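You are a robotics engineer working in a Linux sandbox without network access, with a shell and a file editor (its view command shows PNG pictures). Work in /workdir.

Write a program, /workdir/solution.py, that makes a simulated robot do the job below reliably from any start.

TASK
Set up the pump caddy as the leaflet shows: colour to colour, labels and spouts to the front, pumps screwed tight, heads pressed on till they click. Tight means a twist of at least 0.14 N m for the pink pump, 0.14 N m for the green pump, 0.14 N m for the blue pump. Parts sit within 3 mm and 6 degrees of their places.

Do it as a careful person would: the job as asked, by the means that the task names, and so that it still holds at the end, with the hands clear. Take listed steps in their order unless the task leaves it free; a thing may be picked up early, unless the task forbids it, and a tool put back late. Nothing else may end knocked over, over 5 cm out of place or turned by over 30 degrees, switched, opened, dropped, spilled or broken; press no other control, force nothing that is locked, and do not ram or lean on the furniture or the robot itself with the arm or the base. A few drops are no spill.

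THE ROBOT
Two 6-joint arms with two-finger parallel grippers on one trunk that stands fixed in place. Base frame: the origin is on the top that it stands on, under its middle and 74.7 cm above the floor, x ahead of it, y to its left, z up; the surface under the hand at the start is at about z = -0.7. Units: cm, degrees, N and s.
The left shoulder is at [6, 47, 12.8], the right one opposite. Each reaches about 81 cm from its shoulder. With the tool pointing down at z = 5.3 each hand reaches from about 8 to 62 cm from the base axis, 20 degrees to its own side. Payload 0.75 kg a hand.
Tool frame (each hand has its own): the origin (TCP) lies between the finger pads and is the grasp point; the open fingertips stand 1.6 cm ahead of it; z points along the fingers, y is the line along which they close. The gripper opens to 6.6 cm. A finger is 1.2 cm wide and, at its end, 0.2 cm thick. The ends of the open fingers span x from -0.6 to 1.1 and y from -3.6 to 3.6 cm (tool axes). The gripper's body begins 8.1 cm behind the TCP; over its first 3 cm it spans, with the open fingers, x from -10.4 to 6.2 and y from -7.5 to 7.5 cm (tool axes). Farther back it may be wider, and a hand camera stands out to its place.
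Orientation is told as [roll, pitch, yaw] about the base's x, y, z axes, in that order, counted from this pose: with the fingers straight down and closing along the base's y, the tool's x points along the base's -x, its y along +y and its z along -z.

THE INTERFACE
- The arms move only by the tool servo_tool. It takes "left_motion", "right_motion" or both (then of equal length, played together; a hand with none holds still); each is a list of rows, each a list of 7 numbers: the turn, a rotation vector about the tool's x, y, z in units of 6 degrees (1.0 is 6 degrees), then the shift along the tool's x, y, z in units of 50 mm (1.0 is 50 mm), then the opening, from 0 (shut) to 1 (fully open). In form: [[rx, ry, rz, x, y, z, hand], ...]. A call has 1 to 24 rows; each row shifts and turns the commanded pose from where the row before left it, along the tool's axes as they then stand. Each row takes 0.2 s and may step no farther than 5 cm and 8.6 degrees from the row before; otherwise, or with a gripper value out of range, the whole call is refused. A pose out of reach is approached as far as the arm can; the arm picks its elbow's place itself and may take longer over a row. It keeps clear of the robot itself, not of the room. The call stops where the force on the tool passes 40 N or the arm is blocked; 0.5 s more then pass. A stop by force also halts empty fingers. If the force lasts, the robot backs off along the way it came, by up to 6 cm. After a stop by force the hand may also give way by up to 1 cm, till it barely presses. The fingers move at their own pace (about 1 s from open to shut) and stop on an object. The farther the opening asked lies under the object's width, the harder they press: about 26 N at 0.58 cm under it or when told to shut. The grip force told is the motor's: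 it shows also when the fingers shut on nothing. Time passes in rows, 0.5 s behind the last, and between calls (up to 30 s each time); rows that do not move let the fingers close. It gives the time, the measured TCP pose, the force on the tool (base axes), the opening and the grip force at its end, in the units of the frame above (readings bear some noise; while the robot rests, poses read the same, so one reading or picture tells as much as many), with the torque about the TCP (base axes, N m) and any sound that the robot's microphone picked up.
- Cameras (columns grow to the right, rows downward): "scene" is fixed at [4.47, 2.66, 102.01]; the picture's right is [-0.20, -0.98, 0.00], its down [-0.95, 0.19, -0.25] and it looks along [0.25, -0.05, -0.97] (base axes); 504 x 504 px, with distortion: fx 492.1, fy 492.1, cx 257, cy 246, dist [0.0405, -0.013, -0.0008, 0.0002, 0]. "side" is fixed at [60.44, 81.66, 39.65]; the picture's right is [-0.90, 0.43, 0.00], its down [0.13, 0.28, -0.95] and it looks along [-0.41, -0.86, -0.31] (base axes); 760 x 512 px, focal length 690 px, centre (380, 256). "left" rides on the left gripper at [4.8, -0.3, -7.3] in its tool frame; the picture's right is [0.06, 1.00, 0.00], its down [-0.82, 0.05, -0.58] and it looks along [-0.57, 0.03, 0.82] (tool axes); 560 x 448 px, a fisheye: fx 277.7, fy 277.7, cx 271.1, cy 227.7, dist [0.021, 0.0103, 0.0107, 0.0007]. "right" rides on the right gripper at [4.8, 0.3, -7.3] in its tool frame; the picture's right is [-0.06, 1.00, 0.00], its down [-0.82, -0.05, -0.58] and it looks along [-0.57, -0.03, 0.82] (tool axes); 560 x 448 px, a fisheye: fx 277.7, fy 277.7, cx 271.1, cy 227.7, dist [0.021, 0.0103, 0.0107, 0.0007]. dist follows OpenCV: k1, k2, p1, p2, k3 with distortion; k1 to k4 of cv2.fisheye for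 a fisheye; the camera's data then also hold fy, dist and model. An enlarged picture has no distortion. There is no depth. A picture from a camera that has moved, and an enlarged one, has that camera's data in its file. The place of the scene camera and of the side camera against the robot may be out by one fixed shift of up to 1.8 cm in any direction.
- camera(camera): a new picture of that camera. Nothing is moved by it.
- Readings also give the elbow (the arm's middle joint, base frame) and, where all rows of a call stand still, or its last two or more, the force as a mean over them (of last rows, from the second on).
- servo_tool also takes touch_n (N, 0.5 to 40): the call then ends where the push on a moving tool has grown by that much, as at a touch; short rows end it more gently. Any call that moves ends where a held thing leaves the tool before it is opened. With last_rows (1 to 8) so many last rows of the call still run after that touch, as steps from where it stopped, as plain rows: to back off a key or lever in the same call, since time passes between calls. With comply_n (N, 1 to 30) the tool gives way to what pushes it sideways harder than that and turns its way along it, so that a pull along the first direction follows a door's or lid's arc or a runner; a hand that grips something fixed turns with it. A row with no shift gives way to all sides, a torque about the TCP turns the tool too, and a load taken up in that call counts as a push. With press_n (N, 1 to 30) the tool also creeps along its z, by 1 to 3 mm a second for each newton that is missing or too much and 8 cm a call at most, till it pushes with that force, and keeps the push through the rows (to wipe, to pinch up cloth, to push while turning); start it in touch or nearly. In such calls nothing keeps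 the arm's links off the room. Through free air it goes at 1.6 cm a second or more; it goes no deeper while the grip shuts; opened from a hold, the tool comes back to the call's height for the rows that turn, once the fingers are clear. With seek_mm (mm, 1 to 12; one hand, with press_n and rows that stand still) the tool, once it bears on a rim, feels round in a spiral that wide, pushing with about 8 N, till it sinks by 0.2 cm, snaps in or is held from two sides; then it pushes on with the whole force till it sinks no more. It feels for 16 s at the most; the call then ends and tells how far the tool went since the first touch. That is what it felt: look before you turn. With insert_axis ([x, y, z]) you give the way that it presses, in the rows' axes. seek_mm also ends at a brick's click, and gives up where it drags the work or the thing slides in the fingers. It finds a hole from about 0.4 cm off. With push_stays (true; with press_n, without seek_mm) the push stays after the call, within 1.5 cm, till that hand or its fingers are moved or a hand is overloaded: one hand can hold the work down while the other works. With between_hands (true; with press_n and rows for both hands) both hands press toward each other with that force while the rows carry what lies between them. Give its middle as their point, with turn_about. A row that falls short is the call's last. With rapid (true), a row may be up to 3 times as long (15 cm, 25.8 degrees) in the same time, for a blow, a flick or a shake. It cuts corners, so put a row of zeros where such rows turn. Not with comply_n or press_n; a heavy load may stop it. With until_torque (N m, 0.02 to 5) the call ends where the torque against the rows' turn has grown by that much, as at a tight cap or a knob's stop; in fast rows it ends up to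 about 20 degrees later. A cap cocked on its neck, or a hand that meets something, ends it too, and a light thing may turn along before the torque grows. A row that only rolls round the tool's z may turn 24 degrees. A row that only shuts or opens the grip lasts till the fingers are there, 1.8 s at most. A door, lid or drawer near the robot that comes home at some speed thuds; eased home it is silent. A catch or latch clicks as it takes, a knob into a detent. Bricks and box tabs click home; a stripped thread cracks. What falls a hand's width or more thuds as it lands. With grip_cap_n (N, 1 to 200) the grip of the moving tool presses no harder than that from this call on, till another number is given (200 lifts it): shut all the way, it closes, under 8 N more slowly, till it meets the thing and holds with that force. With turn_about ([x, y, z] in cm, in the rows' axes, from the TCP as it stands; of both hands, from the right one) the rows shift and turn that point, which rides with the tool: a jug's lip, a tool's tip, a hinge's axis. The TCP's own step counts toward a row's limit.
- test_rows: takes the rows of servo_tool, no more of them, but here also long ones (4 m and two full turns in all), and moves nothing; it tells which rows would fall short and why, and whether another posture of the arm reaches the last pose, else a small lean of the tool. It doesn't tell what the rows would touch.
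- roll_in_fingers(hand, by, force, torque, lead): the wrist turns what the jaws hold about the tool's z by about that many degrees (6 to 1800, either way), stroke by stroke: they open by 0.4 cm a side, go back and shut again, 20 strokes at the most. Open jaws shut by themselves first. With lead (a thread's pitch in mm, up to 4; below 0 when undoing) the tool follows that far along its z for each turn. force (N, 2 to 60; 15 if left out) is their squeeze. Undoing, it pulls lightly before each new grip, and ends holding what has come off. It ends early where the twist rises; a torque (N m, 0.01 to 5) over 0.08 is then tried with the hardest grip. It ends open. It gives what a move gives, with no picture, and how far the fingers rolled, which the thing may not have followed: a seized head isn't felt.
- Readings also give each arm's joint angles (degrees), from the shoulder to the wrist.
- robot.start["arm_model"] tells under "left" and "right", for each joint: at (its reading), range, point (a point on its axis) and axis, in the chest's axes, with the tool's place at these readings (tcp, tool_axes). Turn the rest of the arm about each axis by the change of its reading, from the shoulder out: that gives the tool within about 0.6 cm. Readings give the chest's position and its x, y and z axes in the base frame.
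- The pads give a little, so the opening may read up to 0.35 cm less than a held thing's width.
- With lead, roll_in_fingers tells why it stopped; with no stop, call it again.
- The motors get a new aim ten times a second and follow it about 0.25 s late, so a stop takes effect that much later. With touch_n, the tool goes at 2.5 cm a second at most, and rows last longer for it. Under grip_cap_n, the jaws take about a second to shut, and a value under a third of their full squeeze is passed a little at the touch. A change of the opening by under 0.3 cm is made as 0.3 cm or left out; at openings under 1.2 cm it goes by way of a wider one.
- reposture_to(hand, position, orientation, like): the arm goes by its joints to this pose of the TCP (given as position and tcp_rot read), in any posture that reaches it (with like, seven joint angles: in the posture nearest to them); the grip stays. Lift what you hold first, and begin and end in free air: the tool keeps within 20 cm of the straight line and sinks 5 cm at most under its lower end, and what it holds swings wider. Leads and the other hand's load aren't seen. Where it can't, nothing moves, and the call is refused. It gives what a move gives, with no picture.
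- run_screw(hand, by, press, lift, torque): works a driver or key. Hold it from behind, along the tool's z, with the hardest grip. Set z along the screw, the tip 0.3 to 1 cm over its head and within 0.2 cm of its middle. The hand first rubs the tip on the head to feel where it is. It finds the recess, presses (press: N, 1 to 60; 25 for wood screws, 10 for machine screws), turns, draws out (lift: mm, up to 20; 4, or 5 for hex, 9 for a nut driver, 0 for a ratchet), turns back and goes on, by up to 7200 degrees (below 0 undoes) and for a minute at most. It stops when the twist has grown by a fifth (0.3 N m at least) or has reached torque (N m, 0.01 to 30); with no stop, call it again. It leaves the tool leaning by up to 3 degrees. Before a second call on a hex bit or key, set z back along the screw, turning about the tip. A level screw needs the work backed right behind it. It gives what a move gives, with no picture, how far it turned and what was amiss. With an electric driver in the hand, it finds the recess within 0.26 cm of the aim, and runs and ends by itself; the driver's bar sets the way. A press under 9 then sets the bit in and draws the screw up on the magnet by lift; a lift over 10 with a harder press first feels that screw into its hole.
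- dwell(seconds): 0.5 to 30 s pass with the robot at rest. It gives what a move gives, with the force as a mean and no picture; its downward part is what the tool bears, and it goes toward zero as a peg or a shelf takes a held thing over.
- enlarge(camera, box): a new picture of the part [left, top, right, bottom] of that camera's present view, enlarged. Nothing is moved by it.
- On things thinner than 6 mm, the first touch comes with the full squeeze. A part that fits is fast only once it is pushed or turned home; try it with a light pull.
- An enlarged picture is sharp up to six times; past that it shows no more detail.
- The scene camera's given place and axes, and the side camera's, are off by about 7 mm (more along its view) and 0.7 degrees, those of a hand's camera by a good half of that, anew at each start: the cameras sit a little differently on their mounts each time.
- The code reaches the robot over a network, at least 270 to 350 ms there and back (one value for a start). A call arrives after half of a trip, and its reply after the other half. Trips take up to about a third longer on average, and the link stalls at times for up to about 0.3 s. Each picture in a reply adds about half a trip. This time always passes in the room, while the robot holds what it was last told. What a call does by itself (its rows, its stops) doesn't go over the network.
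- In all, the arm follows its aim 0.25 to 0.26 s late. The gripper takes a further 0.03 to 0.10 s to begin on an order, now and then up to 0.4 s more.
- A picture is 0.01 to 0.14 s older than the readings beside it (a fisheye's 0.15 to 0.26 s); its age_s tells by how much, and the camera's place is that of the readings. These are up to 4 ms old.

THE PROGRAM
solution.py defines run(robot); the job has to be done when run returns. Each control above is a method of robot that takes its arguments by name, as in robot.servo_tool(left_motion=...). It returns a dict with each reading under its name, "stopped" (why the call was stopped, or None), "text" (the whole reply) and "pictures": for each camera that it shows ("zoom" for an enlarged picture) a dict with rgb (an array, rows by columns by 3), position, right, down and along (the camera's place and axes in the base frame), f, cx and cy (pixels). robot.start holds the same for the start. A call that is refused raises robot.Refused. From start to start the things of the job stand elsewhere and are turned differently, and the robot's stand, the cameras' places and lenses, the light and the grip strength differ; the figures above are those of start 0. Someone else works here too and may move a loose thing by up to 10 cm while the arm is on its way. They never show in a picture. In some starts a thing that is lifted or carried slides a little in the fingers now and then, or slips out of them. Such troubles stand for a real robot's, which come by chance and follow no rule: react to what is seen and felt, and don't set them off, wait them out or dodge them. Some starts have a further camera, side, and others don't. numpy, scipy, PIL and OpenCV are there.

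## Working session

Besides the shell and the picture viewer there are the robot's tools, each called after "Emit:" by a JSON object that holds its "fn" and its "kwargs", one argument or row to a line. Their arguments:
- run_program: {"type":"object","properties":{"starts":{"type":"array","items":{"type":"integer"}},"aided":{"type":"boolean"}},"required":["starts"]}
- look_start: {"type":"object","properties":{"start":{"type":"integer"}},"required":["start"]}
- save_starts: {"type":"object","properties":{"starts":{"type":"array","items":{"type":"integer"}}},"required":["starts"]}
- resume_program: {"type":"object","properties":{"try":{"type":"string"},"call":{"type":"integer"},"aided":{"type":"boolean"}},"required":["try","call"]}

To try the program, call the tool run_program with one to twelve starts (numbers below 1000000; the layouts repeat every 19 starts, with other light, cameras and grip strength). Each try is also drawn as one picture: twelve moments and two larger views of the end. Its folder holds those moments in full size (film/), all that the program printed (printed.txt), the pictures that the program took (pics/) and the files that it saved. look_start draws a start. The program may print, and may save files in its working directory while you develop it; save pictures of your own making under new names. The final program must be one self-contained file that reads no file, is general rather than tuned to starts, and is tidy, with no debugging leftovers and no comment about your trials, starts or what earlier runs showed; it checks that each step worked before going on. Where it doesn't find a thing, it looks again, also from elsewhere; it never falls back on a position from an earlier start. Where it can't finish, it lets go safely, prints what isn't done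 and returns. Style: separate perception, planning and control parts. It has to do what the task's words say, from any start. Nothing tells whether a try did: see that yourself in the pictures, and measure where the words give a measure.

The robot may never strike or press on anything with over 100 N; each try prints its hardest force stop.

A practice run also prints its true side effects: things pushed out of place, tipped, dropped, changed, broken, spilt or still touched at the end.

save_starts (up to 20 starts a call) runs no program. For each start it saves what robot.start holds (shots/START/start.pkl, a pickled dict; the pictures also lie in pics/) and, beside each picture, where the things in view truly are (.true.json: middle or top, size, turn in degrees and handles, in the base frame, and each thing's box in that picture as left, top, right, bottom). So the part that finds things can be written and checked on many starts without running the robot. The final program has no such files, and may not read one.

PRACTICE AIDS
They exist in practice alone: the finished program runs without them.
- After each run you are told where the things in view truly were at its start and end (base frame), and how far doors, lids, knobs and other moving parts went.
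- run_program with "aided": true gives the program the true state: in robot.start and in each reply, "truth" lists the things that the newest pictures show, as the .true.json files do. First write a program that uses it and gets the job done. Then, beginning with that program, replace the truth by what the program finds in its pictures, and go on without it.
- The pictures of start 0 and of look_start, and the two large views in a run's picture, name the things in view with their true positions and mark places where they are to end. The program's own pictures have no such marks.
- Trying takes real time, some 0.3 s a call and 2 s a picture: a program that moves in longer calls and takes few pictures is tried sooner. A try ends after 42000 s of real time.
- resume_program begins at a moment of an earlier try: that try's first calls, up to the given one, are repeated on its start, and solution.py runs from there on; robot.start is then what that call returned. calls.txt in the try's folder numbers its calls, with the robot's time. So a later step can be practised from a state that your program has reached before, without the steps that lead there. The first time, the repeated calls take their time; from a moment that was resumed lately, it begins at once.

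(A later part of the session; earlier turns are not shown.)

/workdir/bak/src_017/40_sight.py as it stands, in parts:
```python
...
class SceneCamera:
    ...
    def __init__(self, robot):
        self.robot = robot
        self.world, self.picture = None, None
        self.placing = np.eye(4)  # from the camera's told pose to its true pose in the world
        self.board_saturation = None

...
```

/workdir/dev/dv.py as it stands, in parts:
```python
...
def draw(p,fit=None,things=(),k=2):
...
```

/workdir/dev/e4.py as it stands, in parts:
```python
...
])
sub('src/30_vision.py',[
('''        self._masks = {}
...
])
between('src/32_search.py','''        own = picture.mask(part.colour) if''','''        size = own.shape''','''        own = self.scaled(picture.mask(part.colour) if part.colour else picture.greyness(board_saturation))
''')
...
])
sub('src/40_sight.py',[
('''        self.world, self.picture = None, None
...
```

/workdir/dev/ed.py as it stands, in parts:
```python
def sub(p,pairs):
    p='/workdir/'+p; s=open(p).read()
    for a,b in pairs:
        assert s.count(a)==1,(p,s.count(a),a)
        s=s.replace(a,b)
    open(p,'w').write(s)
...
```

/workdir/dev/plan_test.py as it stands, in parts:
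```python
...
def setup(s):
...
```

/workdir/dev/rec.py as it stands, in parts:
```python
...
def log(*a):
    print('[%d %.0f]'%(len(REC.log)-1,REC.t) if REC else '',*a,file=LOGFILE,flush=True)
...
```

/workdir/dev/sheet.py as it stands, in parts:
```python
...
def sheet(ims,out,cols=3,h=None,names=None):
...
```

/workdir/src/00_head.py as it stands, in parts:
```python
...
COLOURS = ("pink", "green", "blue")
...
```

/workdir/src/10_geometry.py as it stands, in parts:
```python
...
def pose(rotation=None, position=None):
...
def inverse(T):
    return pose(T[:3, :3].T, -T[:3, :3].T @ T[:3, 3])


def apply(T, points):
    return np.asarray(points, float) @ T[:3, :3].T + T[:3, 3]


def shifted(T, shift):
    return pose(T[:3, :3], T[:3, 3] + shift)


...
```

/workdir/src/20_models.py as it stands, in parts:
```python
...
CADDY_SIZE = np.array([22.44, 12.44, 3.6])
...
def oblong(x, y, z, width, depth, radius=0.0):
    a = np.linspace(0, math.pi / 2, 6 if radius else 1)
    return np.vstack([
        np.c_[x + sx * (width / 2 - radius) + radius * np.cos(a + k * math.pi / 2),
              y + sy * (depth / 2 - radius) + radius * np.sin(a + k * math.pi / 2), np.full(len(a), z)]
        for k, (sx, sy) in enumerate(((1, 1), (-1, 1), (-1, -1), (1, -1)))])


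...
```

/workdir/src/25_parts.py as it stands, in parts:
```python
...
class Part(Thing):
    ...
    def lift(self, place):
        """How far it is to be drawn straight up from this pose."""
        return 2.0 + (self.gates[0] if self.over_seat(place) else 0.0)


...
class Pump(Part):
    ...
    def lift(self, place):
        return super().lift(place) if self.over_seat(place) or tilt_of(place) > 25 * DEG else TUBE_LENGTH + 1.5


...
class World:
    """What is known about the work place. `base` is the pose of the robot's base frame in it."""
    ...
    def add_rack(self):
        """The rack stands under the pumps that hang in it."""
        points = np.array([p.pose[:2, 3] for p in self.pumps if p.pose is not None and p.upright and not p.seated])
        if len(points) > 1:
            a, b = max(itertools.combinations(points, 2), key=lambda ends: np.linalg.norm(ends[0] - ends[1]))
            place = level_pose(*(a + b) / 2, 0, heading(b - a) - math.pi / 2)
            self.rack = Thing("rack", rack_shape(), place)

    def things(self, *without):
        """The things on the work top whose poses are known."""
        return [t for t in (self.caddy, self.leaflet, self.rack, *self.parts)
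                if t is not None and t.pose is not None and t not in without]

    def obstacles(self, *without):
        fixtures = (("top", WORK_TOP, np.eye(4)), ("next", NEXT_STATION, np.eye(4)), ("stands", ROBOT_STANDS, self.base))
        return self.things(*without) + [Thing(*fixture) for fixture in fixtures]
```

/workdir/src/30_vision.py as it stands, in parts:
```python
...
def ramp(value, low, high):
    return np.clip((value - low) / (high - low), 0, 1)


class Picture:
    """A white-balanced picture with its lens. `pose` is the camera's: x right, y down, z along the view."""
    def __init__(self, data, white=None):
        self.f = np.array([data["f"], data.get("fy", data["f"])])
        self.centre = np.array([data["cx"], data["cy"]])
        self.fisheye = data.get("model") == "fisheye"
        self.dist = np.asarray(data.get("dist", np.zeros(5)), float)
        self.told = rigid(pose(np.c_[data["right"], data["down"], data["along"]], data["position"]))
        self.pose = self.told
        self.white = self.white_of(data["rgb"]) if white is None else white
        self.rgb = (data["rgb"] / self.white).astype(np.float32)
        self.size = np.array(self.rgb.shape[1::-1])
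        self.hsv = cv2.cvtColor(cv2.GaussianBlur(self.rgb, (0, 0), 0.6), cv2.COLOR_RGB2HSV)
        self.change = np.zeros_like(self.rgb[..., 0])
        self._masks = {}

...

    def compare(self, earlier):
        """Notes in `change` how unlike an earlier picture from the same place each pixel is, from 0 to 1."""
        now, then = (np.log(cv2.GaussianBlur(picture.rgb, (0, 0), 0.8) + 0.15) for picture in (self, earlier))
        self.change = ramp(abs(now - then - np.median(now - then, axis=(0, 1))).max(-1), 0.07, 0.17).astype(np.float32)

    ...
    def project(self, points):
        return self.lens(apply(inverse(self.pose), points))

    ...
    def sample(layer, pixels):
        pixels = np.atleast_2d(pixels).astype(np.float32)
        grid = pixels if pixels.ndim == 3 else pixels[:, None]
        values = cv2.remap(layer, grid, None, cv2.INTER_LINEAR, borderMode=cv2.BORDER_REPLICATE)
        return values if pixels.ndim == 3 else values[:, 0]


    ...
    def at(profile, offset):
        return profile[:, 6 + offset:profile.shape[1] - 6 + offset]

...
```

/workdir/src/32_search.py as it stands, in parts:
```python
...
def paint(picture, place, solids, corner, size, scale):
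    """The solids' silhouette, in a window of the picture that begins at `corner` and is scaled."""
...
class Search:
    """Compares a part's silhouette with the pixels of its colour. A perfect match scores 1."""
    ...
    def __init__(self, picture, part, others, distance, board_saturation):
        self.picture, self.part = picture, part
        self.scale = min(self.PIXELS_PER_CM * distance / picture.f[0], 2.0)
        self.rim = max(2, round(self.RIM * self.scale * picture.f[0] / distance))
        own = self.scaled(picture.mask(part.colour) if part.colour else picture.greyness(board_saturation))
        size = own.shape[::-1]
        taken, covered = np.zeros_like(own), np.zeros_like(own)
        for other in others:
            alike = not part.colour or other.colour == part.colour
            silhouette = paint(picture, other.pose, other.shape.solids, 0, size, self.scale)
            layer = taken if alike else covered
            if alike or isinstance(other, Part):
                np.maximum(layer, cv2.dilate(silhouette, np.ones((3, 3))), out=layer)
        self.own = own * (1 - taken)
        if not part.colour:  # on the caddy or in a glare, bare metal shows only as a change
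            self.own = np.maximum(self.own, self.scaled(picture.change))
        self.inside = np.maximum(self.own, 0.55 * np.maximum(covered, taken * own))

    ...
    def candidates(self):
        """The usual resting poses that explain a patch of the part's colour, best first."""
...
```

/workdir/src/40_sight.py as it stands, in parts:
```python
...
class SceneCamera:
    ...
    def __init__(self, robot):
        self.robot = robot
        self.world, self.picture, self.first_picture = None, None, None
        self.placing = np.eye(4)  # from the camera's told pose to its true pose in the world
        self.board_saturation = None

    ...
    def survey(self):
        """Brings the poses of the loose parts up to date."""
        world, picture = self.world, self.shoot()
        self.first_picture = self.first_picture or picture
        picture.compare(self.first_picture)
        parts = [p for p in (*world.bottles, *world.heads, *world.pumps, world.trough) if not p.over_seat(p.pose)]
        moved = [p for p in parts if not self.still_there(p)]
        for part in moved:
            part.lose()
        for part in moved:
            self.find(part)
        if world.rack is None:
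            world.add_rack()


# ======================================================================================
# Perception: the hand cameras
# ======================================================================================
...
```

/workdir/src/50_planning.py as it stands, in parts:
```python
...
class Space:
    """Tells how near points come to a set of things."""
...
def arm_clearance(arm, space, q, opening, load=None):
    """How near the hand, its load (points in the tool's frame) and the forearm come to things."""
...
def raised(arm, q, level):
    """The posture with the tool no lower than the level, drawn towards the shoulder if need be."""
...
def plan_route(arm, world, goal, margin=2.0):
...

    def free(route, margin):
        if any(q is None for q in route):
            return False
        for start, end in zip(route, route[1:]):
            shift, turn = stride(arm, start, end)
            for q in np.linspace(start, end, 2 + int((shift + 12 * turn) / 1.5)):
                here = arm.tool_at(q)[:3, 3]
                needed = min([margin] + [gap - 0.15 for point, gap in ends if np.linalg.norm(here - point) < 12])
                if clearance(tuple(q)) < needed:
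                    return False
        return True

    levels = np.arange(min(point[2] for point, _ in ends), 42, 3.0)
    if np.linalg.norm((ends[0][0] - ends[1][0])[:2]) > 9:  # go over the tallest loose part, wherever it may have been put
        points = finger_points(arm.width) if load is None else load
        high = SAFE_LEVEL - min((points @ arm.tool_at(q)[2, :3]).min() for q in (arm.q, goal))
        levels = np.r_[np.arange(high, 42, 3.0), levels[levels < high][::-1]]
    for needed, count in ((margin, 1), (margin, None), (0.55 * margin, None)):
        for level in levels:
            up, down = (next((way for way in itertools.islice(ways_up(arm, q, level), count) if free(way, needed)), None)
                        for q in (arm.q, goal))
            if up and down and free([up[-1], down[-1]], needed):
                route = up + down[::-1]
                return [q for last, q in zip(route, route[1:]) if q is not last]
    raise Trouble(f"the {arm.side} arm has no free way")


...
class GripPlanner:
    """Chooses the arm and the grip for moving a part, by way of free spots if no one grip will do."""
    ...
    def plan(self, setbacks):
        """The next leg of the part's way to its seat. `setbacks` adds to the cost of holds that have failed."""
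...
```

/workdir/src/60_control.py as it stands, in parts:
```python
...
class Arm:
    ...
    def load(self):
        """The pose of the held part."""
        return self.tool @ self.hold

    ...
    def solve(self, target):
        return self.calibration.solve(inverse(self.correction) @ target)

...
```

```bash
cd /workdir && cat dev/t30.py dev/ed.py dev/route_test.py dev/dv.py dev/rp.py dev/lg.sh dev/kv.py
```

```text
from rp import *
ims=[];lab=[]
for run,call in (('021_start95',60),('021_start96',71),('021_start97',60),('021_start108',61),('021_start112',85)):
    L,K=load(run); S=[i for i in range(len(L)) if L[i][0]=='camera' and L[i][1]['camera']=='scene']
    e=next(e for e in K if L[e['call']][0]=='enlarge'); placing=e['pose']@inverse(e['told'])
    first=Picture(L[S[1]][2]['pictures']['scene']); c=next(i for i in S if i>call); p=Picture(L[c][2]['pictures']['scene']); p.pose=placing@p.told; p.compare(first)
    W=World(COLOURS,placing); e=[e for e in K if e['call']<call][-1]; P={n:T for n,T,_ in e['things']}
    for q in W.parts: q.pose=P.get(q.name)
    sat=float(np.median(first.sample(first.hsv[...,1],p.project(oblong(0,0,0,*CADDY_SIZE[:2]+5,3)))))
    s=Search(p,W.trough,W.things(W.trough),p.pose[2,3],sat); C=s.candidates()
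    print(run,[('%.2f'%m.score,m.place[:3,3].round(1).tolist()) for m in C[:4]])
    near=[m for m in C if np.linalg.norm(m.place[:2,3])<20]
    ims+=[draw(p,None,[W.trough.at(m.place) for m in near],3)[420:960,510:1050],cv2.cvtColor((p.change*255).astype(np.uint8),cv2.COLOR_GRAY2BGR)[140:320,170:350]]; lab+=[run[-3:],'']
sheet(ims,'/workdir/v/a.png',4,360,lab)
def sub(p,pairs):
    p='/workdir/'+p; s=open(p).read()
    for a,b in pairs:
        assert s.count(a)==1,(p,s.count(a),a)
        s=s.replace(a,b)
    open(p,'w').write(s)
def between(p,a,b,new):
    p='/workdir/'+p; s=open(p).read(); i=s.index(a); j=s.index(b,i+1) if b else len(s)
    open(p,'w').write(s[:i]+new+s[j:])
from plan_test import *
def go(W,arms,arm,goal,txt):
    if goal is None: txt.append('!IK'); return
    for o in arms:
        if o is not arm and abs(o.q-PARKED).max()>8: go1(W,o,PARKED,txt)
    go1(W,arm,goal,txt)
def go1(W,arm,goal,txt):
    t=time.time()
    try:
        r=plan_route(arm,W,goal); txt.append(str(len(r)) if time.time()-t<2 else '%d(%.0fs)'%(len(r),time.time()-t))
    except Trouble: txt.append('!ROUTE')
    arm.q=goal.copy()
for s in map(int,sys.argv[1:]):
    W,arms=setup(s); out=[]; t0=time.time()
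    for p in [W.trough,*W.bottles[::-1],*W.pumps,*W.heads]:
        if p.pose is None: p.pose=p.seat; p.seated=True; continue
        txt=[p.name[0]+p.kind[0]+':']
        for k in range(4):
            p.label_known=p.upright
            try: leg=GripPlanner(arms,W,p).plan({})
            except Trouble as t: txt.append('FAIL'); break
            a=leg.arm; txt.append('%s%d/%.1f%s['%(a.side[0].upper(),leg.grip.lean,leg.cost,'' if leg.final else '>'))
            a.width=opening_for(p,leg.grip); T=leg.start@leg.grip.tool
            go(W,arms,a,a.solve(backed(T,p.approach)),txt)
            a.held,a.hold,a.width=p,inverse(leg.grip.tool),leg.grip.width; a.q=a.solve(shifted(T,Z*p.lift(leg.start)))
            T=leg.end@leg.grip.tool
            go(W,arms,a,a.solve(shifted(T,Z*p.lift(leg.end))),txt)
            a.held=None; a.width=opening_for(p,leg.grip); a.q=a.solve(backed(T,p.approach)); p.pose=leg.end; txt.append(']')
            if leg.final: break
        p.pose=p.seat; p.seated=True; out.append(''.join(txt))
    print(s,' '.join(out),'%.0fs'%(time.time()-t0),flush=True)
import glob,pickle,sys,json,time
for _p in sorted(glob.glob('/workdir/src/*.py')): exec(compile(open(_p).read(),_p,'exec'))
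from sheet import sheet
np.set_printoptions(precision=2,suppress=True,linewidth=190,floatmode='fixed',sign=' ')
def rpy2R(rpy): return Rotation.from_euler('xyz',rpy,degrees=True).as_matrix()@FINGERS_DOWN
def read_pose(o,h): return pose(rpy2R(o[h+'_tcp_rot']),o[h+'_position'])
def bgr(p): return np.ascontiguousarray((np.clip(p.rgb*0.9,0,1)*255).astype(np.uint8)[...,::-1])
def draw(p,fit=None,things=(),k=2):
    im=cv2.resize(bgr(p),None,fx=k,fy=k,interpolation=cv2.INTER_CUBIC)
    def dot(u,c): cv2.circle(im,(int((u[0]+.5)*k*16-8),int((u[1]+.5)*k*16-8)),18,c,-1,cv2.LINE_AA,4)
    if fit:
        for thing,points,normals,targets,sure,trust in fit.matches:
            px=p.project(apply(thing.pose,points)); m=fit.misses(thing,points,normals,targets)
            for u,mm,s in zip(px,m,sure): dot(u,(0,255,0) if abs(mm)<1.3 and s>.25 else (0,0,255) if s>.25 else (255,0,255))
    for t in things:
        eye=apply(inverse(t.pose),p.pose[:3,3])
        for line in [s.outline(eye) for s in t.shape.solids]+[m.points for m in t.shape.marks]:
            line=np.vstack([np.linspace(a,b,6) for a,b in zip(line,np.roll(line,-1,0))])
            px=np.clip(p.project(apply(t.pose,line)),-3000,3000); cv2.polylines(im,[((px+.5)*k*16-8).astype(np.int32)],True,(0,255,255),1,cv2.LINE_AA,4)
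    return im
def truth_pose(c,yaw,h): return level_pose(c[0],c[1],c[2]-h,yaw*DEG)
def fmt(tw): return str(tw/np.r_[1,1,1,DEG,DEG,DEG])
VERBOSE=[False]
def log(*a):
    if VERBOSE[0]: print(*a)
def keep_picture(*a): pass
# replay helpers: rebuild the things of a kept fit
from kv import *
def shape_of(name,width=5.0):
    if name=='caddy': return caddy_shape(COLOURS)
    if name=='trough': return trough_shape()
    if name=='leaflet': return leaflet_shape()
    if name=='rack': return rack_shape()
    if name=='fingers': return fingers_shape(round(width,1))
    c,k=name.split(); return {'bottle':lambda c:bottle_shape(c,True),'pump':pump_shape,'head':head_shape}[k](c)
shape_of=functools.lru_cache(None)(shape_of)
def side_of(L,call): return L[call][1]['camera']
def width_at(L,call):
    s=side_of(L,call)
    for n,k,o in L[call::-1]:
        if s+'_width' in o: return o[s+'_width']
def things_of(L,e):
    w=width_at(L,e['call']); return [Thing(n,shape_of(n,w if n=='fingers' else 5.0),T,seen=False) for n,T,_ in e['things']]
#!/bin/bash
# lg.sh RUN from to [grep -v pattern]
awk -F'[][ ]' -v a=$2 -v b=$3 '$2>=a && $2<=b' /workdir/runs/$1/log.txt | grep -vE "${4:-XXXX}" | sed -e 's/give.*//' -e 's/  */ /g' | cut -c1-170
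# usage: kv.py RUN cols height crop(0/1) call[,call..]|name  -> v/a.png
from dv import *
def load(run):
    d=glob.glob(f'/workdir/runs/{run}*')[0]
    return sum((pickle.load(open(f,'rb')) for f in sorted(glob.glob(d+'/log*.pkl'))),[]),pickle.load(open(d+'/kept.pkl','rb'))
def pic(L,e):
    data=list(L[e['call']][2]['pictures'].values())[0]; p=Picture(data,e['white']); p.pose=e['pose']; return p
def overlay(L,es,k=2,crop=False,marks=True):
    p=pic(L,es[-1]); im=cv2.resize(bgr(p),None,fx=k,fy=k,interpolation=cv2.INTER_CUBIC)
    for e in es if marks else ():
        for x,y,m,s in e['marks']: cv2.circle(im,(int((x+.5)*k*16-8),int((y+.5)*k*16-8)),8*k,(0,255,0) if abs(m)<1.3 and s>.25 else (0,0,255) if s>.25 else (255,0,255),-1,cv2.LINE_AA,4)
    m=es[-1]['marks']
    if crop and len(m):
        c=(m[:,:2].min(0)+m[:,:2].max(0))/2*k; r=int((np.ptp(m[:,:2],axis=0).max()/2+15)*k); x,y=c.astype(int)
        im=cv2.copyMakeBorder(im,r,r,r,r,0)[y:y+2*r,x:x+2*r]
    return im
if __name__=='__main__':
    run,cols,h,crop,sel=sys.argv[1:6]; L,K=load(run)
    if sel[0].isdigit(): calls=[int(c) for c in sel.split(',')]
    else: calls=sorted({e['call'] for e in K if sel in e['things'][0][0]})
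    ims=[]
    for c in calls:
        es=[e for e in K if e['call']==c]
        ims.append(overlay(L,es,3 if int(crop) else 2,int(crop)) if es else np.ascontiguousarray(list(L[c][2]['pictures'].values())[0]['rgb'][...,::-1]))
    sheet(ims,'/workdir/v/a.png',int(cols),int(h),[str(c) for c in calls])
```

```bash
cd /workdir && cp -r src bak/src_021 && cd dev && cat > e5.py <<'EOF'
from ed import *
sub('src/50_planning.py',[
('''    def free(route, margin):
        if any''','''    def free(route, margin, tight_spots):
        if any'''),
('''for point, gap in ends if np.linalg.norm(here - point) < 12])''','''for point, gap in tight_spots if np.linalg.norm(here - point) < 12])'''),
('''    levels = np.arange(min(point[2] for point, _ in ends), 42, 3.0)
    if np.linalg.norm((ends[0][0] - ends[1][0])[:2]) > 9:  # go over the tallest loose part, wherever it may have been put
''','''    # A load is carried low, so that it cannot fall far. Else the hand goes over the tallest part, wherever that is.
    far = np.linalg.norm((ends[0][0] - ends[1][0])[:2]) > 9
    levels = np.arange(min(point[2] for point, _ in ends), 42, 1.5 if arm.held else 3.0)
    if far and (not arm.held or any(part.pose is None for part in world.parts)):
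'''),
('''if free(way, needed)), None)''','''if free(way, needed, ends)), None)'''),
('''free([up[-1], down[-1]], needed):''','''free([up[-1], down[-1]], needed, [] if far and arm.held else ends):'''),
])
sub('src/30_vision.py',[
('''    def compare(self, earlier):
        """Notes in `change` how unlike an earlier picture from the same place each pixel is, from 0 to 1."""
        now, then = (np.log(cv2.GaussianBlur(picture.rgb, (0, 0), 0.8) + 0.15) for picture in (self, earlier))
        self.change = ramp(''','''    def unlike(self, earlier):
        """How unlike an earlier picture from the same place each pixel is, from 0 to 1."""
        now, then = (np.log(cv2.GaussianBlur(picture.rgb, (0, 0), 0.8) + 0.15) for picture in (self, earlier))
        return ramp('''),
('''        self.change = np.zeros_like(self.rgb[..., 0])
''','''        self.arrived = np.zeros_like(self.rgb[..., 0])  # where something is known to have come into the view
''')])
sub('src/32_search.py',[('picture.change','picture.arrived')])
sub('src/40_sight.py',[
('''        self.world, self.picture, self.first_picture = None, None, None
''','''        self.world, self.picture = None, None
        self.first_picture, self.first_bare = None, None  # the first survey, and where no part lay in it
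'''),
('''        self.first_picture = self.first_picture or picture
        picture.compare(self.first_picture)
''','''        if self.first_picture:
            picture.arrived = picture.unlike(self.first_picture) * self.first_bare
'''),
('''            world.add_rack()
''','''            world.add_rack()
        if not self.first_picture:
            covered = sum(paint(picture, t.pose, t.shape.solids, 0, picture.size, 1.0) for t in world.things(world.caddy))
            self.first_picture, self.first_bare = picture, cv2.dilate(covered, np.ones((9, 9))) == 0
''')])
EOF
python3 e5.py && cat > t30.py <<'EOF'
from rp import *
ims=[];lab=[]
for run,call in (('021_start95',60),('021_start96',71),('021_start97',60),('021_start108',61),('021_start112',85)):
    L,K=load(run); S=[i for i in range(len(L)) if L[i][0]=='camera' and L[i][1]['camera']=='scene']
    e=next(e for e in K if L[e['call']][0]=='enlarge'); placing=e['pose']@inverse(e['told'])
    first=Picture(L[S[1]][2]['pictures']['scene']); c=next(i for i in S if i>call); p=Picture(L[c][2]['pictures']['scene']); p.pose=placing@p.told
    W=World(COLOURS,placing); e=[e for e in K if L[e['call']][1].get('camera')=='left'][1]; P={n:T for n,T,_ in e['things']}
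    for q in W.parts: q.pose=P.get(q.name)
    covered = sum(paint(p, t.pose, t.shape.solids, 0, p.size, 1.0) for t in W.things(W.caddy))
    p.arrived=p.unlike(first)*(cv2.dilate(covered, np.ones((9, 9))) == 0)
    sat=float(np.median(first.sample(first.hsv[...,1],p.project(oblong(0,0,0,*CADDY_SIZE[:2]+5,3)))))
    s=Search(p,W.trough,W.things(W.trough),p.pose[2,3],sat); C=s.candidates()
    print(run,[('%.2f'%m.score,m.place[:3,3].round(1).tolist()) for m in C[:4]])
    near=[m for m in C if np.linalg.norm(m.place[:2,3])<20]
    ims+=[draw(p,None,[W.trough.at(m.place) for m in near],3)[420:960,510:1050],cv2.cvtColor((p.arrived*255).astype(np.uint8),cv2.COLOR_GRAY2BGR)[140:320,170:350]]; lab+=[run[-3:],'']
sheet(ims,'/workdir/v/a.png',4,360,lab)
EOF
python3 t30.py
sed -i "s/txt.append(str(len(r)) if time.time()-t<2/txt.append(str(len(r))+('^%.0f'%max(apply(arm.tool_at(q)@arm.hold,arm.held.shape.vertices)[:,2].min() for q in r) if arm.held else '') if time.time()-t<2/" route_test.py
(python3 route_test.py 0 1 2 3 4 5 6 7 8 9 > /tmp/r1.txt & python3 route_test.py 10 11 12 13 14 15 16 17 18 > /tmp/r2.txt; wait; cat /tmp/r1.txt /tmp/r2.txt)
```

```text
021_start95 [('0.88', [-1.7, 9.7, 0.0]), ('0.86', [37.8, -15.8, -0.9]), ('0.51', [41.1, -20.9, -0.9])]
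021_start96 [('0.83', [50.5, -28.5, -0.9]), ('0.79', [-2.1, -26.9, -0.9]), ('0.78', [-6.0, 12.2, 0.0]), ('0.73', [-44.0, 17.9, 0.0])]
021_start97 [('0.80', [-0.4, -3.5, 3.6]), ('0.74', [41.0, -30.7, -0.9]), ('0.72', [-43.8, -22.5, -0.9]), ('0.63', [-44.6, 22.7, 0.0])]
021_start108 [('0.80', [0.5, 8.0, 0.0]), ('0.77', [47.9, -4.5, -0.9]), ('0.47', [-5.4, -23.3, -0.9])]
021_start112 [('0.80', [0.9, -13.7, -0.9]), ('0.78', [-38.1, -0.3, 0.0]), ('0.44', [-0.8, -25.6, -0.9]), ('0.43', [7.6, -15.0, -0.9])]
0 tt:R0/0.1[23^7] bb:L-75/6.7>[223^17]R0/0.0[213^6] gb:L-15/0.2[113^6] pb:L0/0.0[13^6] pp:R-15/1.0[113^14] gp:R0/0.3[13^14] bp:R0/0.2[13^14] ph:R-15/5.4>[23^9]R-15/0.9[13^17] gh:R0/0.9[23^17] bh:R0/0.5[23^17] 23s
1 tt:L0/0.2[23^7] bb:L-45/3.9>[33^16]R0/0.0[223^7] gb:L-15/0.2[124^24] pb:R0/0.1[113^13] pp:R-15/0.5[13^14] gp:R0/0.2[13^14] bp:R0/0.2[13^14] ph:R0/1.8[23^17] gh:R0/0.9[23^17] bh:R0/0.4[23^17] 10s
2 tt:R0/0.1[23^7] bb:L-30/1.2[223^10] gb:L-15/0.5[13^7] pb:L0/0.0[13^7] pp:R-15/0.6[113^14] gp:R0/0.2[13^14] bp:R0/0.2[13^14] ph:R-15/2.2[23^17] gh:R0/0.9[23^17] bh:R0/0.8[23^17] 6s
3 tt:L0/0.1[23^7] bb:L-30/0.9[33^11] gb:R-15/1.3[113^14] pb:L0/0.1[123^7] pp:R-30/1.2[123^14] gp:R-15/0.4[33^14] bp:R0/0.2[13^14] ph:R0/5.5>[33^11]L-15/1.3[223^17] gh:R0/0.9[123^17] bh:R0/0.5[23^17] 20s
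4 tt:L-15/0.6[23^7] bb:L15/1.0[33^6] gb:L-15/0.3[13^6] pb:L0/0.1[13^6] pp:R-30/1.4[123^14] gp:R-15/0.6[32^13] bp:R0/0.2[13^14] ph:R-15/5.6>[33^11]L-15/1.0[223^17] gh:R-15/1.3[123^17] bh:R0/0.5[23^17] 19s
5 tt:L0/0.1[23^7] bb:L60/6.8>[33^11]R-15/0.3[213^6] gb:L0/0.0[113^7] pb:L0/0.0[13^7] pp:R-45/2.4[123^14] gp:R-30/1.1[33^14] bp:R-15/0.5[33^14] ph:R-30/6.0>[23^15]L-15/0.5[223^17] gh:R-30/2.1[123^17] bh:R0/0.5[33^17] 24s
6 tt:L0/0.1[23^7] bb:L0/0.2[23^7] gb:L0/0.2[23^7] pb:L0/0.0[13^7] pp:R-45/2.5[123^14] gp:R-30/1.3[33^14] bp:R-15/0.6[32^13] ph:R-30/6.0>[23^16]L0/0.2[223^17] gh:L-15/1.1[23^17] bh:R-15/1.7[123^17] 22s
7 tt:R0/0.1[23^7] bb:L-30/1.2[223^9] gb:L-15/0.4[13^6] pb:L0/0.0[13^6] pp:R-15/0.8[113^14] gp:R0/0.3[13^14] bp:R0/0.2[13^14] ph:R-15/2.7[23^17] gh:R0/0.9[23^17] bh:R0/0.8[23^17] 6s
8 tt:R0/0.1[23^7] bb:L-30/1.5[223^13] gb:L15/0.6[13^7] pb:L0/0.1[13^7] pp:R-15/0.4[112^13] gp:R0/0.2[12^13] bp:R0/0.2[12^13] ph:R0/1.6[23^17] gh:R0/0.9[23^17] bh:R0/0.3[23^17] 6s
9 tt:R-15/0.4[23^7] bb:L-60/4.5>[223^11]R0/0.0[213^6] gb:L-15/0.3[113^7] pb:L0/0.3[13^7] pp:R-15/0.6[113^14] gp:R0/0.2[13^14] bp:R0/0.2[13^14] ph:R15/2.1[23^17] gh:R0/0.9[22^15] bh:R0/0.3[22^16] 9s
10 tt:R0/0.1[23^11] bb:L-30/3.6>[223^12]R-15/0.2[212^6] gb:R-15/0.3[12^6] pb:L-15/0.4[113^6] pp:R0/0.6[113^14] gp:R0/0.2[13^14] bp:R0/0.2[12^13] ph:R-15/2.1[23^17] gh:R0/0.9[23^17] bh:R0/0.5[23^17] 9s
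11 tt:R0/0.1[23^7] bb:L30/2.5[223^11] gb:L-15/0.2[33^6] pb:L0/0.3[13^6] pp:R-15/0.8[113^14] gp:R0/0.3[12^13] bp:R0/0.2[12^13] ph:R-15/1.7[33^17] gh:R0/0.4[22^15] bh:R0/0.5[23^17] 8s
12 tt:R0/0.1[23^11] bb:R-30/1.4[32^6] gb:L-15/0.5[213^7] pb:L-15/0.2[13^7] pp:R-15/0.5[113^14] gp:R0/0.2[13^14] bp:R0/0.2[13^14] ph:R-15/1.3[33^17] gh:R0/0.9[23^17] bh:R0/0.4[23^17] 6s
13 tt:R0/0.1[23^7] bb:R-30/0.9[33^6] gb:L-15/0.7[213^6] pb:L-15/0.2[23^7] pp:R0/0.3[113^14] gp:R0/0.2[13^14] bp:R0/0.2[12^13] ph:R0/1.5[23^17] gh:R0/0.9[22^15] bh:R0/0.4[22^15] 6s
14 tt:R0/0.1[23^7] bb:L-15/0.5[213^7] gb:L0/0.4[13^7] pb:L45/4.2>[23^6]L0/0.0[13^7] pp:R-30/1.2[122^13] gp:R-15/0.4[33^14] bp:R0/0.2[13^14] ph:R-15/5.2>[23^11]L-15/0.7[223^17] gh:R0/1.4[123^17] bh:R0/0.4[23^17] 23s
15 tt:R0/0.1[23^7] bb:L-30/1.6[223^6] gb:L-15/0.4[13^11] pb:L0/0.9[13^6] pp:R0/0.3[113^14] gp:R0/0.2[13^14] bp:R0/0.2[12^13] ph:R0/1.4[23^17] gh:R0/0.9[23^17] bh:R0/0.5[23^17] 5s
16 tt:R0/0.1[23^7] bb:R-15/0.5[23^7] gb:L-15/1.1[123^7] pb:L0/0.5[13^7] pp:R-15/0.4[113^14] gp:R0/0.2[13^14] bp:R0/0.2[12^13] ph:R0/1.7[23^17] gh:R0/0.9[23^17] bh:R-15/1.8[23^17] 5s
17 tt:R-15/0.6[23^7] bb:L-60/4.5>[22!ROUTE]R0/0.0[223^7] gb:L0/0.0[113^11] pb:L0/0.0[13^6] pp:R-30/1.5[123^14] gp:R-15/0.8[33^14] bp:R0/0.3[13^14] ph:R-15/6.4>[23^12]L-15/0.6[223^17] gh:R-15/1.5[123^17] bh:R0/0.4[23^17] 24s
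18 tt:R0/0.1[23^7] bb:L-30/3.2>[223^9]R0/0.0[224^22] gb:L-15/0.5[113^6] pb:L0/0.1[13^6] pp:R-15/0.6[113^14] gp:R0/0.2[13^14] bp:R0/0.2[13^14] ph:R0/1.5[23^17] gh:R0/0.9[23^17] bh:R0/0.4[23^17] 10s
```

```bash
cd /workdir/dev && cat plan_test.py && cat > t31.py <<'EOF'
from plan_test import *
W,arms=setup(17); W.trough.pose=W.trough.seat; p=W.bottles[2]; p.label_known=False
leg=GripPlanner(arms,W,p).plan({}); a=leg.arm
print(leg.start[:3],leg.end[:3],leg.grip.point)
T=leg.start@leg.grip.tool
a.held,a.hold,a.width=p,inverse(leg.grip.tool),leg.grip.width; a.q=a.solve(shifted(T,Z*p.lift(leg.start)))
g=a.solve(shifted(leg.end@leg.grip.tool,Z*2.8)); print(a.q,g)
space=Space(W.obstacles(p)); load=apply(a.hold,p.shape.skin)
for lv in np.arange(4,42,3):
    u,d=raised(a,a.q,lv),raised(a,g,lv)
    print(lv,u,d, None if u is None or d is None else [round(arm_clearance(a,space,q,a.width,load),1) for q in np.linspace(u,d,8)])
EOF
python3 t31.py | sed 's/np.float64//g'
```

```text
from dv import *
NAMES={'pink bottle':'pink shampoo bottle','green bottle':'green conditioner bottle','blue bottle':'blue body wash bottle','trough':'drip trough'}
def tname(n): return NAMES.get(n) or (n if n.endswith('pump') else n.replace('head','pump head'))
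class FakeRobot:
    def __init__(s,start): s.start=start
def setup(s):
    start=pickle.load(open(f'../shots/{s}/start.pkl','rb')); T={}
    for f in glob.glob(f'../shots/{s}/pics/*.true.json'):
        for t in json.load(open(f))['things']: T[t['name']]=t
    P=[T[c+' pump'] for c in COLOURS]; m=np.mean([t['centre'] for t in P],0); C=level_pose(*m[:2],m[2]-6.22,P[0]['yaw']*DEG)@level_pose(-25.5,-4.06,0); W=World(COLOURS,inverse(C))
    for p in W.parts:
        t=T.get(tname(p.name))
        if t is None: print('missing',p.name); continue
        R=rot(Z*t['yaw']*DEG)
        if t['tilt']>45: R=R@rot(X*math.pi/2)
        v=p.shape.vertices; p.pose=W.base@pose(R,t['centre']-R@((v.min(0)+v.max(0))/2))
    W.add_rack(); arms=[Arm(FakeRobot(start),side) for side in SIDES]
    for a in arms: a.calibration=Calibration(a.kinematics,W.base,a.told_mount); a.q=PARKED.copy()
    return W,arms
if __name__=='__main__':
  for s in map(int,sys.argv[1:]):
    W,arms=setup(s); out=[]; t0=time.time()
    for p in W.parts:
        if p.pose is None: p.pose=p.seat; p.seated=True; continue
        txt=p.name[0]+p.kind[0]+':'
        for k in range(4):
            p.label_known=p.upright
            try: leg=GripPlanner(arms,W,p).plan({})
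            except Trouble as t: txt+='FAIL'; break
            txt+='%s%d/%.1f%s'%(leg.arm.side[0].upper(),leg.grip.lean,leg.cost,'' if leg.final else '>(%d,%d)'%tuple(leg.end[:2,3])); p.pose=leg.end
            if leg.final: break
        p.pose=p.seat; p.seated=True; out.append(txt)
    print(s,' '.join(out),'%.0fs'%(time.time()-t0),flush=True)
[[  0.45  -0.00   0.89 -29.50]
 [  0.89   0.00  -0.45 -16.11]
 [  0.00   1.00   0.00   1.52]] [[  0.50  -0.87   0.00  19.00]
 [  0.87   0.50   0.00 -16.00]
 [  0.00   0.00   1.00  -0.90]] [ 0.00  0.00  5.80]
[ 89.24   5.40 126.56 -12.98  75.91 -19.54] [ 69.84  41.47  73.31  71.74  42.80 -95.08]
4 [ 89.24   5.40 126.56 -12.98  75.91 -19.54] [ 69.84  41.47  73.31  71.74  42.80 -95.08] [(2.0), (-0.7), (-2.5), (-3.2), (-3.7), (-1.7), (0.5), (2.1)]
7 [ 89.24   2.08 124.73 -12.75  80.93 -20.71] [ 69.84  41.47  73.31  71.74  42.80 -95.08] [(2.3), (1.5), (-1.2), (-2.9), (-4.0), (-2.1), (1.1), (2.1)]
10 [ 89.24  -1.30 122.04 -12.61  86.85 -22.04] [ 69.84  40.16  72.58  69.69  43.47 -92.27] [4.0, (1.4), (-1.0), (-3.0), (-3.7), (-2.1), (3.1), (3.4)]
13 [ 89.24  -4.07 118.81 -12.60  92.71 -23.35] [ 69.84  37.88  70.64  65.68  45.08 -86.68] [4.0, (1.4), (-1.0), (-3.0), (-2.1), (-1.0), (3.5), 4.0]
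16 [ 89.24  -6.23 115.05 -12.73  98.48 -24.66] [ 69.84  36.03  67.99  61.79  47.07 -81.08] [4.0, (1.4), (-0.9), (-2.8), (-1.7), (0.7), (3.7), 4.0]
19 [ 89.24  -7.81 110.79 -12.99 104.17 -25.98] [ 69.84  34.65  64.56  58.08  49.48 -75.50] [4.0, (1.4), (-0.9), (-2.6), (-1.2), (0.8), (3.7), 4.0]
22 [ 89.24  -8.80 106.01 -13.39 109.79 -27.36] [ 69.84  33.82  60.23  54.59  52.34 -69.96] [4.0, (1.5), (-0.8), (-2.4), (-0.7), (1.0), (3.8), 4.0]
25 [ 89.24  -9.23 100.71 -13.96 115.36 -28.82] [ 69.84  33.65  54.79  51.33  55.73 -64.43] [4.0, (1.6), (-0.9), (-2.1), (-0.4), (1.2), (3.9), 4.0]
28 [ 89.24  -9.09  94.84 -14.72 120.92 -30.43] [ 69.84  34.36  47.80  48.31  59.78 -58.76] [4.0, (1.8), (-1.0), (-1.8), (-0.5), (1.5), 4.0, 4.0]
31 None [ 69.84  36.50  38.19  45.44  64.89 -52.60] None
34 None [ 69.38  32.41  39.41  44.81  67.23 -50.72] None
37 None [ 68.88  29.18  38.88  44.09  70.24 -48.26] None
40 None [ 68.33  26.89  36.51  43.38  73.95 -45.25] None
```

```bash
cd /workdir/dev && cat > t31.py <<'EOF'
from plan_test import *
for s,name in ((1,'green bottle'),(18,'blue bottle')):
    W,arms=setup(s); W.trough.pose=W.trough.seat; p=next(p for p in W.parts if p.name==name); p.label_known=True
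    if s==1: W.bottles[2].pose=W.bottles[2].seat
    leg=GripPlanner(arms,W,p).plan({})
    if s==18: p.pose=leg.end; leg=GripPlanner(arms,W,p).plan({})
    a=leg.arm
    print(leg.start[:3,3],leg.end[:3,3],leg.grip.point, W.base[:3,3])
    T=leg.start@leg.grip.tool
    a.held,a.hold,a.width=p,inverse(leg.grip.tool),leg.grip.width; a.q=a.solve(shifted(T,Z*p.lift(leg.start)))
    g=a.solve(shifted(leg.end@leg.grip.tool,Z*p.lift(leg.end)))
    load=apply(a.hold,p.shape.skin)
    for lv in np.arange(10,32,3):
        u,d=raised(a,a.q,lv),raised(a,g,lv)
        print(lv, None if u is None or d is None else ['%.1f %s'%min((arm_clearance(a,Space([t]),q,a.width,load),t.name) for t in W.obstacles(p)) for q in np.linspace(u,d,8)])
EOF
python3 t31.py | sed 's/np.float64//g'
```

```text
[-18.73 -16.58  -0.83] [ 0.00  2.65  0.80] [ 0.00  0.00  7.40] [ -4.04 -24.57  -0.78]
10 ['2.7 top', '1.9 stands', '3.1 stands', '1.7 trough', '1.2 trough', '1.4 trough', '1.4 trough', '2.0 caddy']
13 ['2.9 stands', '1.9 stands', '3.3 stands', '3.3 trough', '2.8 trough', '2.5 trough', '1.9 trough', '2.0 caddy']
16 ['2.9 stands', '1.9 stands', '3.3 stands', '4.0 blue bottle', '4.0 blue bottle', '4.0 blue bottle', '3.8 blue bottle', '2.4 blue bottle']
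19 ['2.9 stands', '1.9 stands', '3.2 stands', '4.0 blue bottle', '4.0 blue bottle', '4.0 blue bottle', '4.0 blue bottle', '2.9 blue bottle']
22 ['2.9 stands', '2.0 stands', '3.2 stands', '4.0 blue bottle', '4.0 blue bottle', '4.0 blue bottle', '4.0 blue bottle', '4.0 blue bottle']
25 ['2.9 stands', '1.9 stands', '3.8 stands', '4.0 blue bottle', '4.0 blue bottle', '4.0 blue bottle', '4.0 blue bottle', '4.0 blue bottle']
28 ['2.9 stands', '1.8 stands', '4.0 blue bottle', '3.8 stands', '4.0 blue bottle', '4.0 blue bottle', '4.0 blue bottle', '4.0 blue bottle']
31 ['2.9 stands', '1.8 stands', '4.0 blue bottle', '3.5 stands', '4.0 blue bottle', '4.0 blue bottle', '4.0 blue bottle', '4.0 blue bottle']
[  9.00 -16.00  -0.90] [ 7.20  2.65  0.80] [ 0.00  0.00  7.40] [ -5.98 -25.83  -0.88]
10 ['2.1 top', '1.9 stands', '1.8 caddy', '0.1 trough', '-0.5 trough', '0.0 trough', '0.5 trough', '2.0 caddy']
13 ['3.6 stands', '1.9 stands', '2.6 stands', '1.0 trough', '0.9 trough', '1.0 trough', '1.0 trough', '2.0 caddy']
16 ['3.6 stands', '1.9 stands', '2.6 stands', '3.6 trough', '3.6 trough', '3.5 trough', '3.5 trough', '3.9 trough']
19 ['3.6 stands', '1.9 stands', '2.6 stands', '4.0 blue head', '4.0 blue head', '4.0 blue head', '4.0 blue head', '4.0 blue head']
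22 ['3.6 stands', '1.9 stands', '2.6 stands', '4.0 blue head', '4.0 blue head', '4.0 blue head', '4.0 blue head', '4.0 blue head']
25 ['3.6 stands', '1.9 stands', '2.6 stands', '4.0 blue head', '4.0 blue head', '4.0 blue head', '4.0 blue head', '4.0 blue head']
28 ['3.6 stands', '1.9 stands', '2.6 stands', '4.0 blue head', '4.0 blue head', '4.0 blue head', '4.0 blue head', '4.0 blue head']
31 ['3.6 stands', '1.9 stands', '2.6 stands', '4.0 blue head', '4.0 blue head', '4.0 blue head', '4.0 blue head', '4.0 blue head']
```

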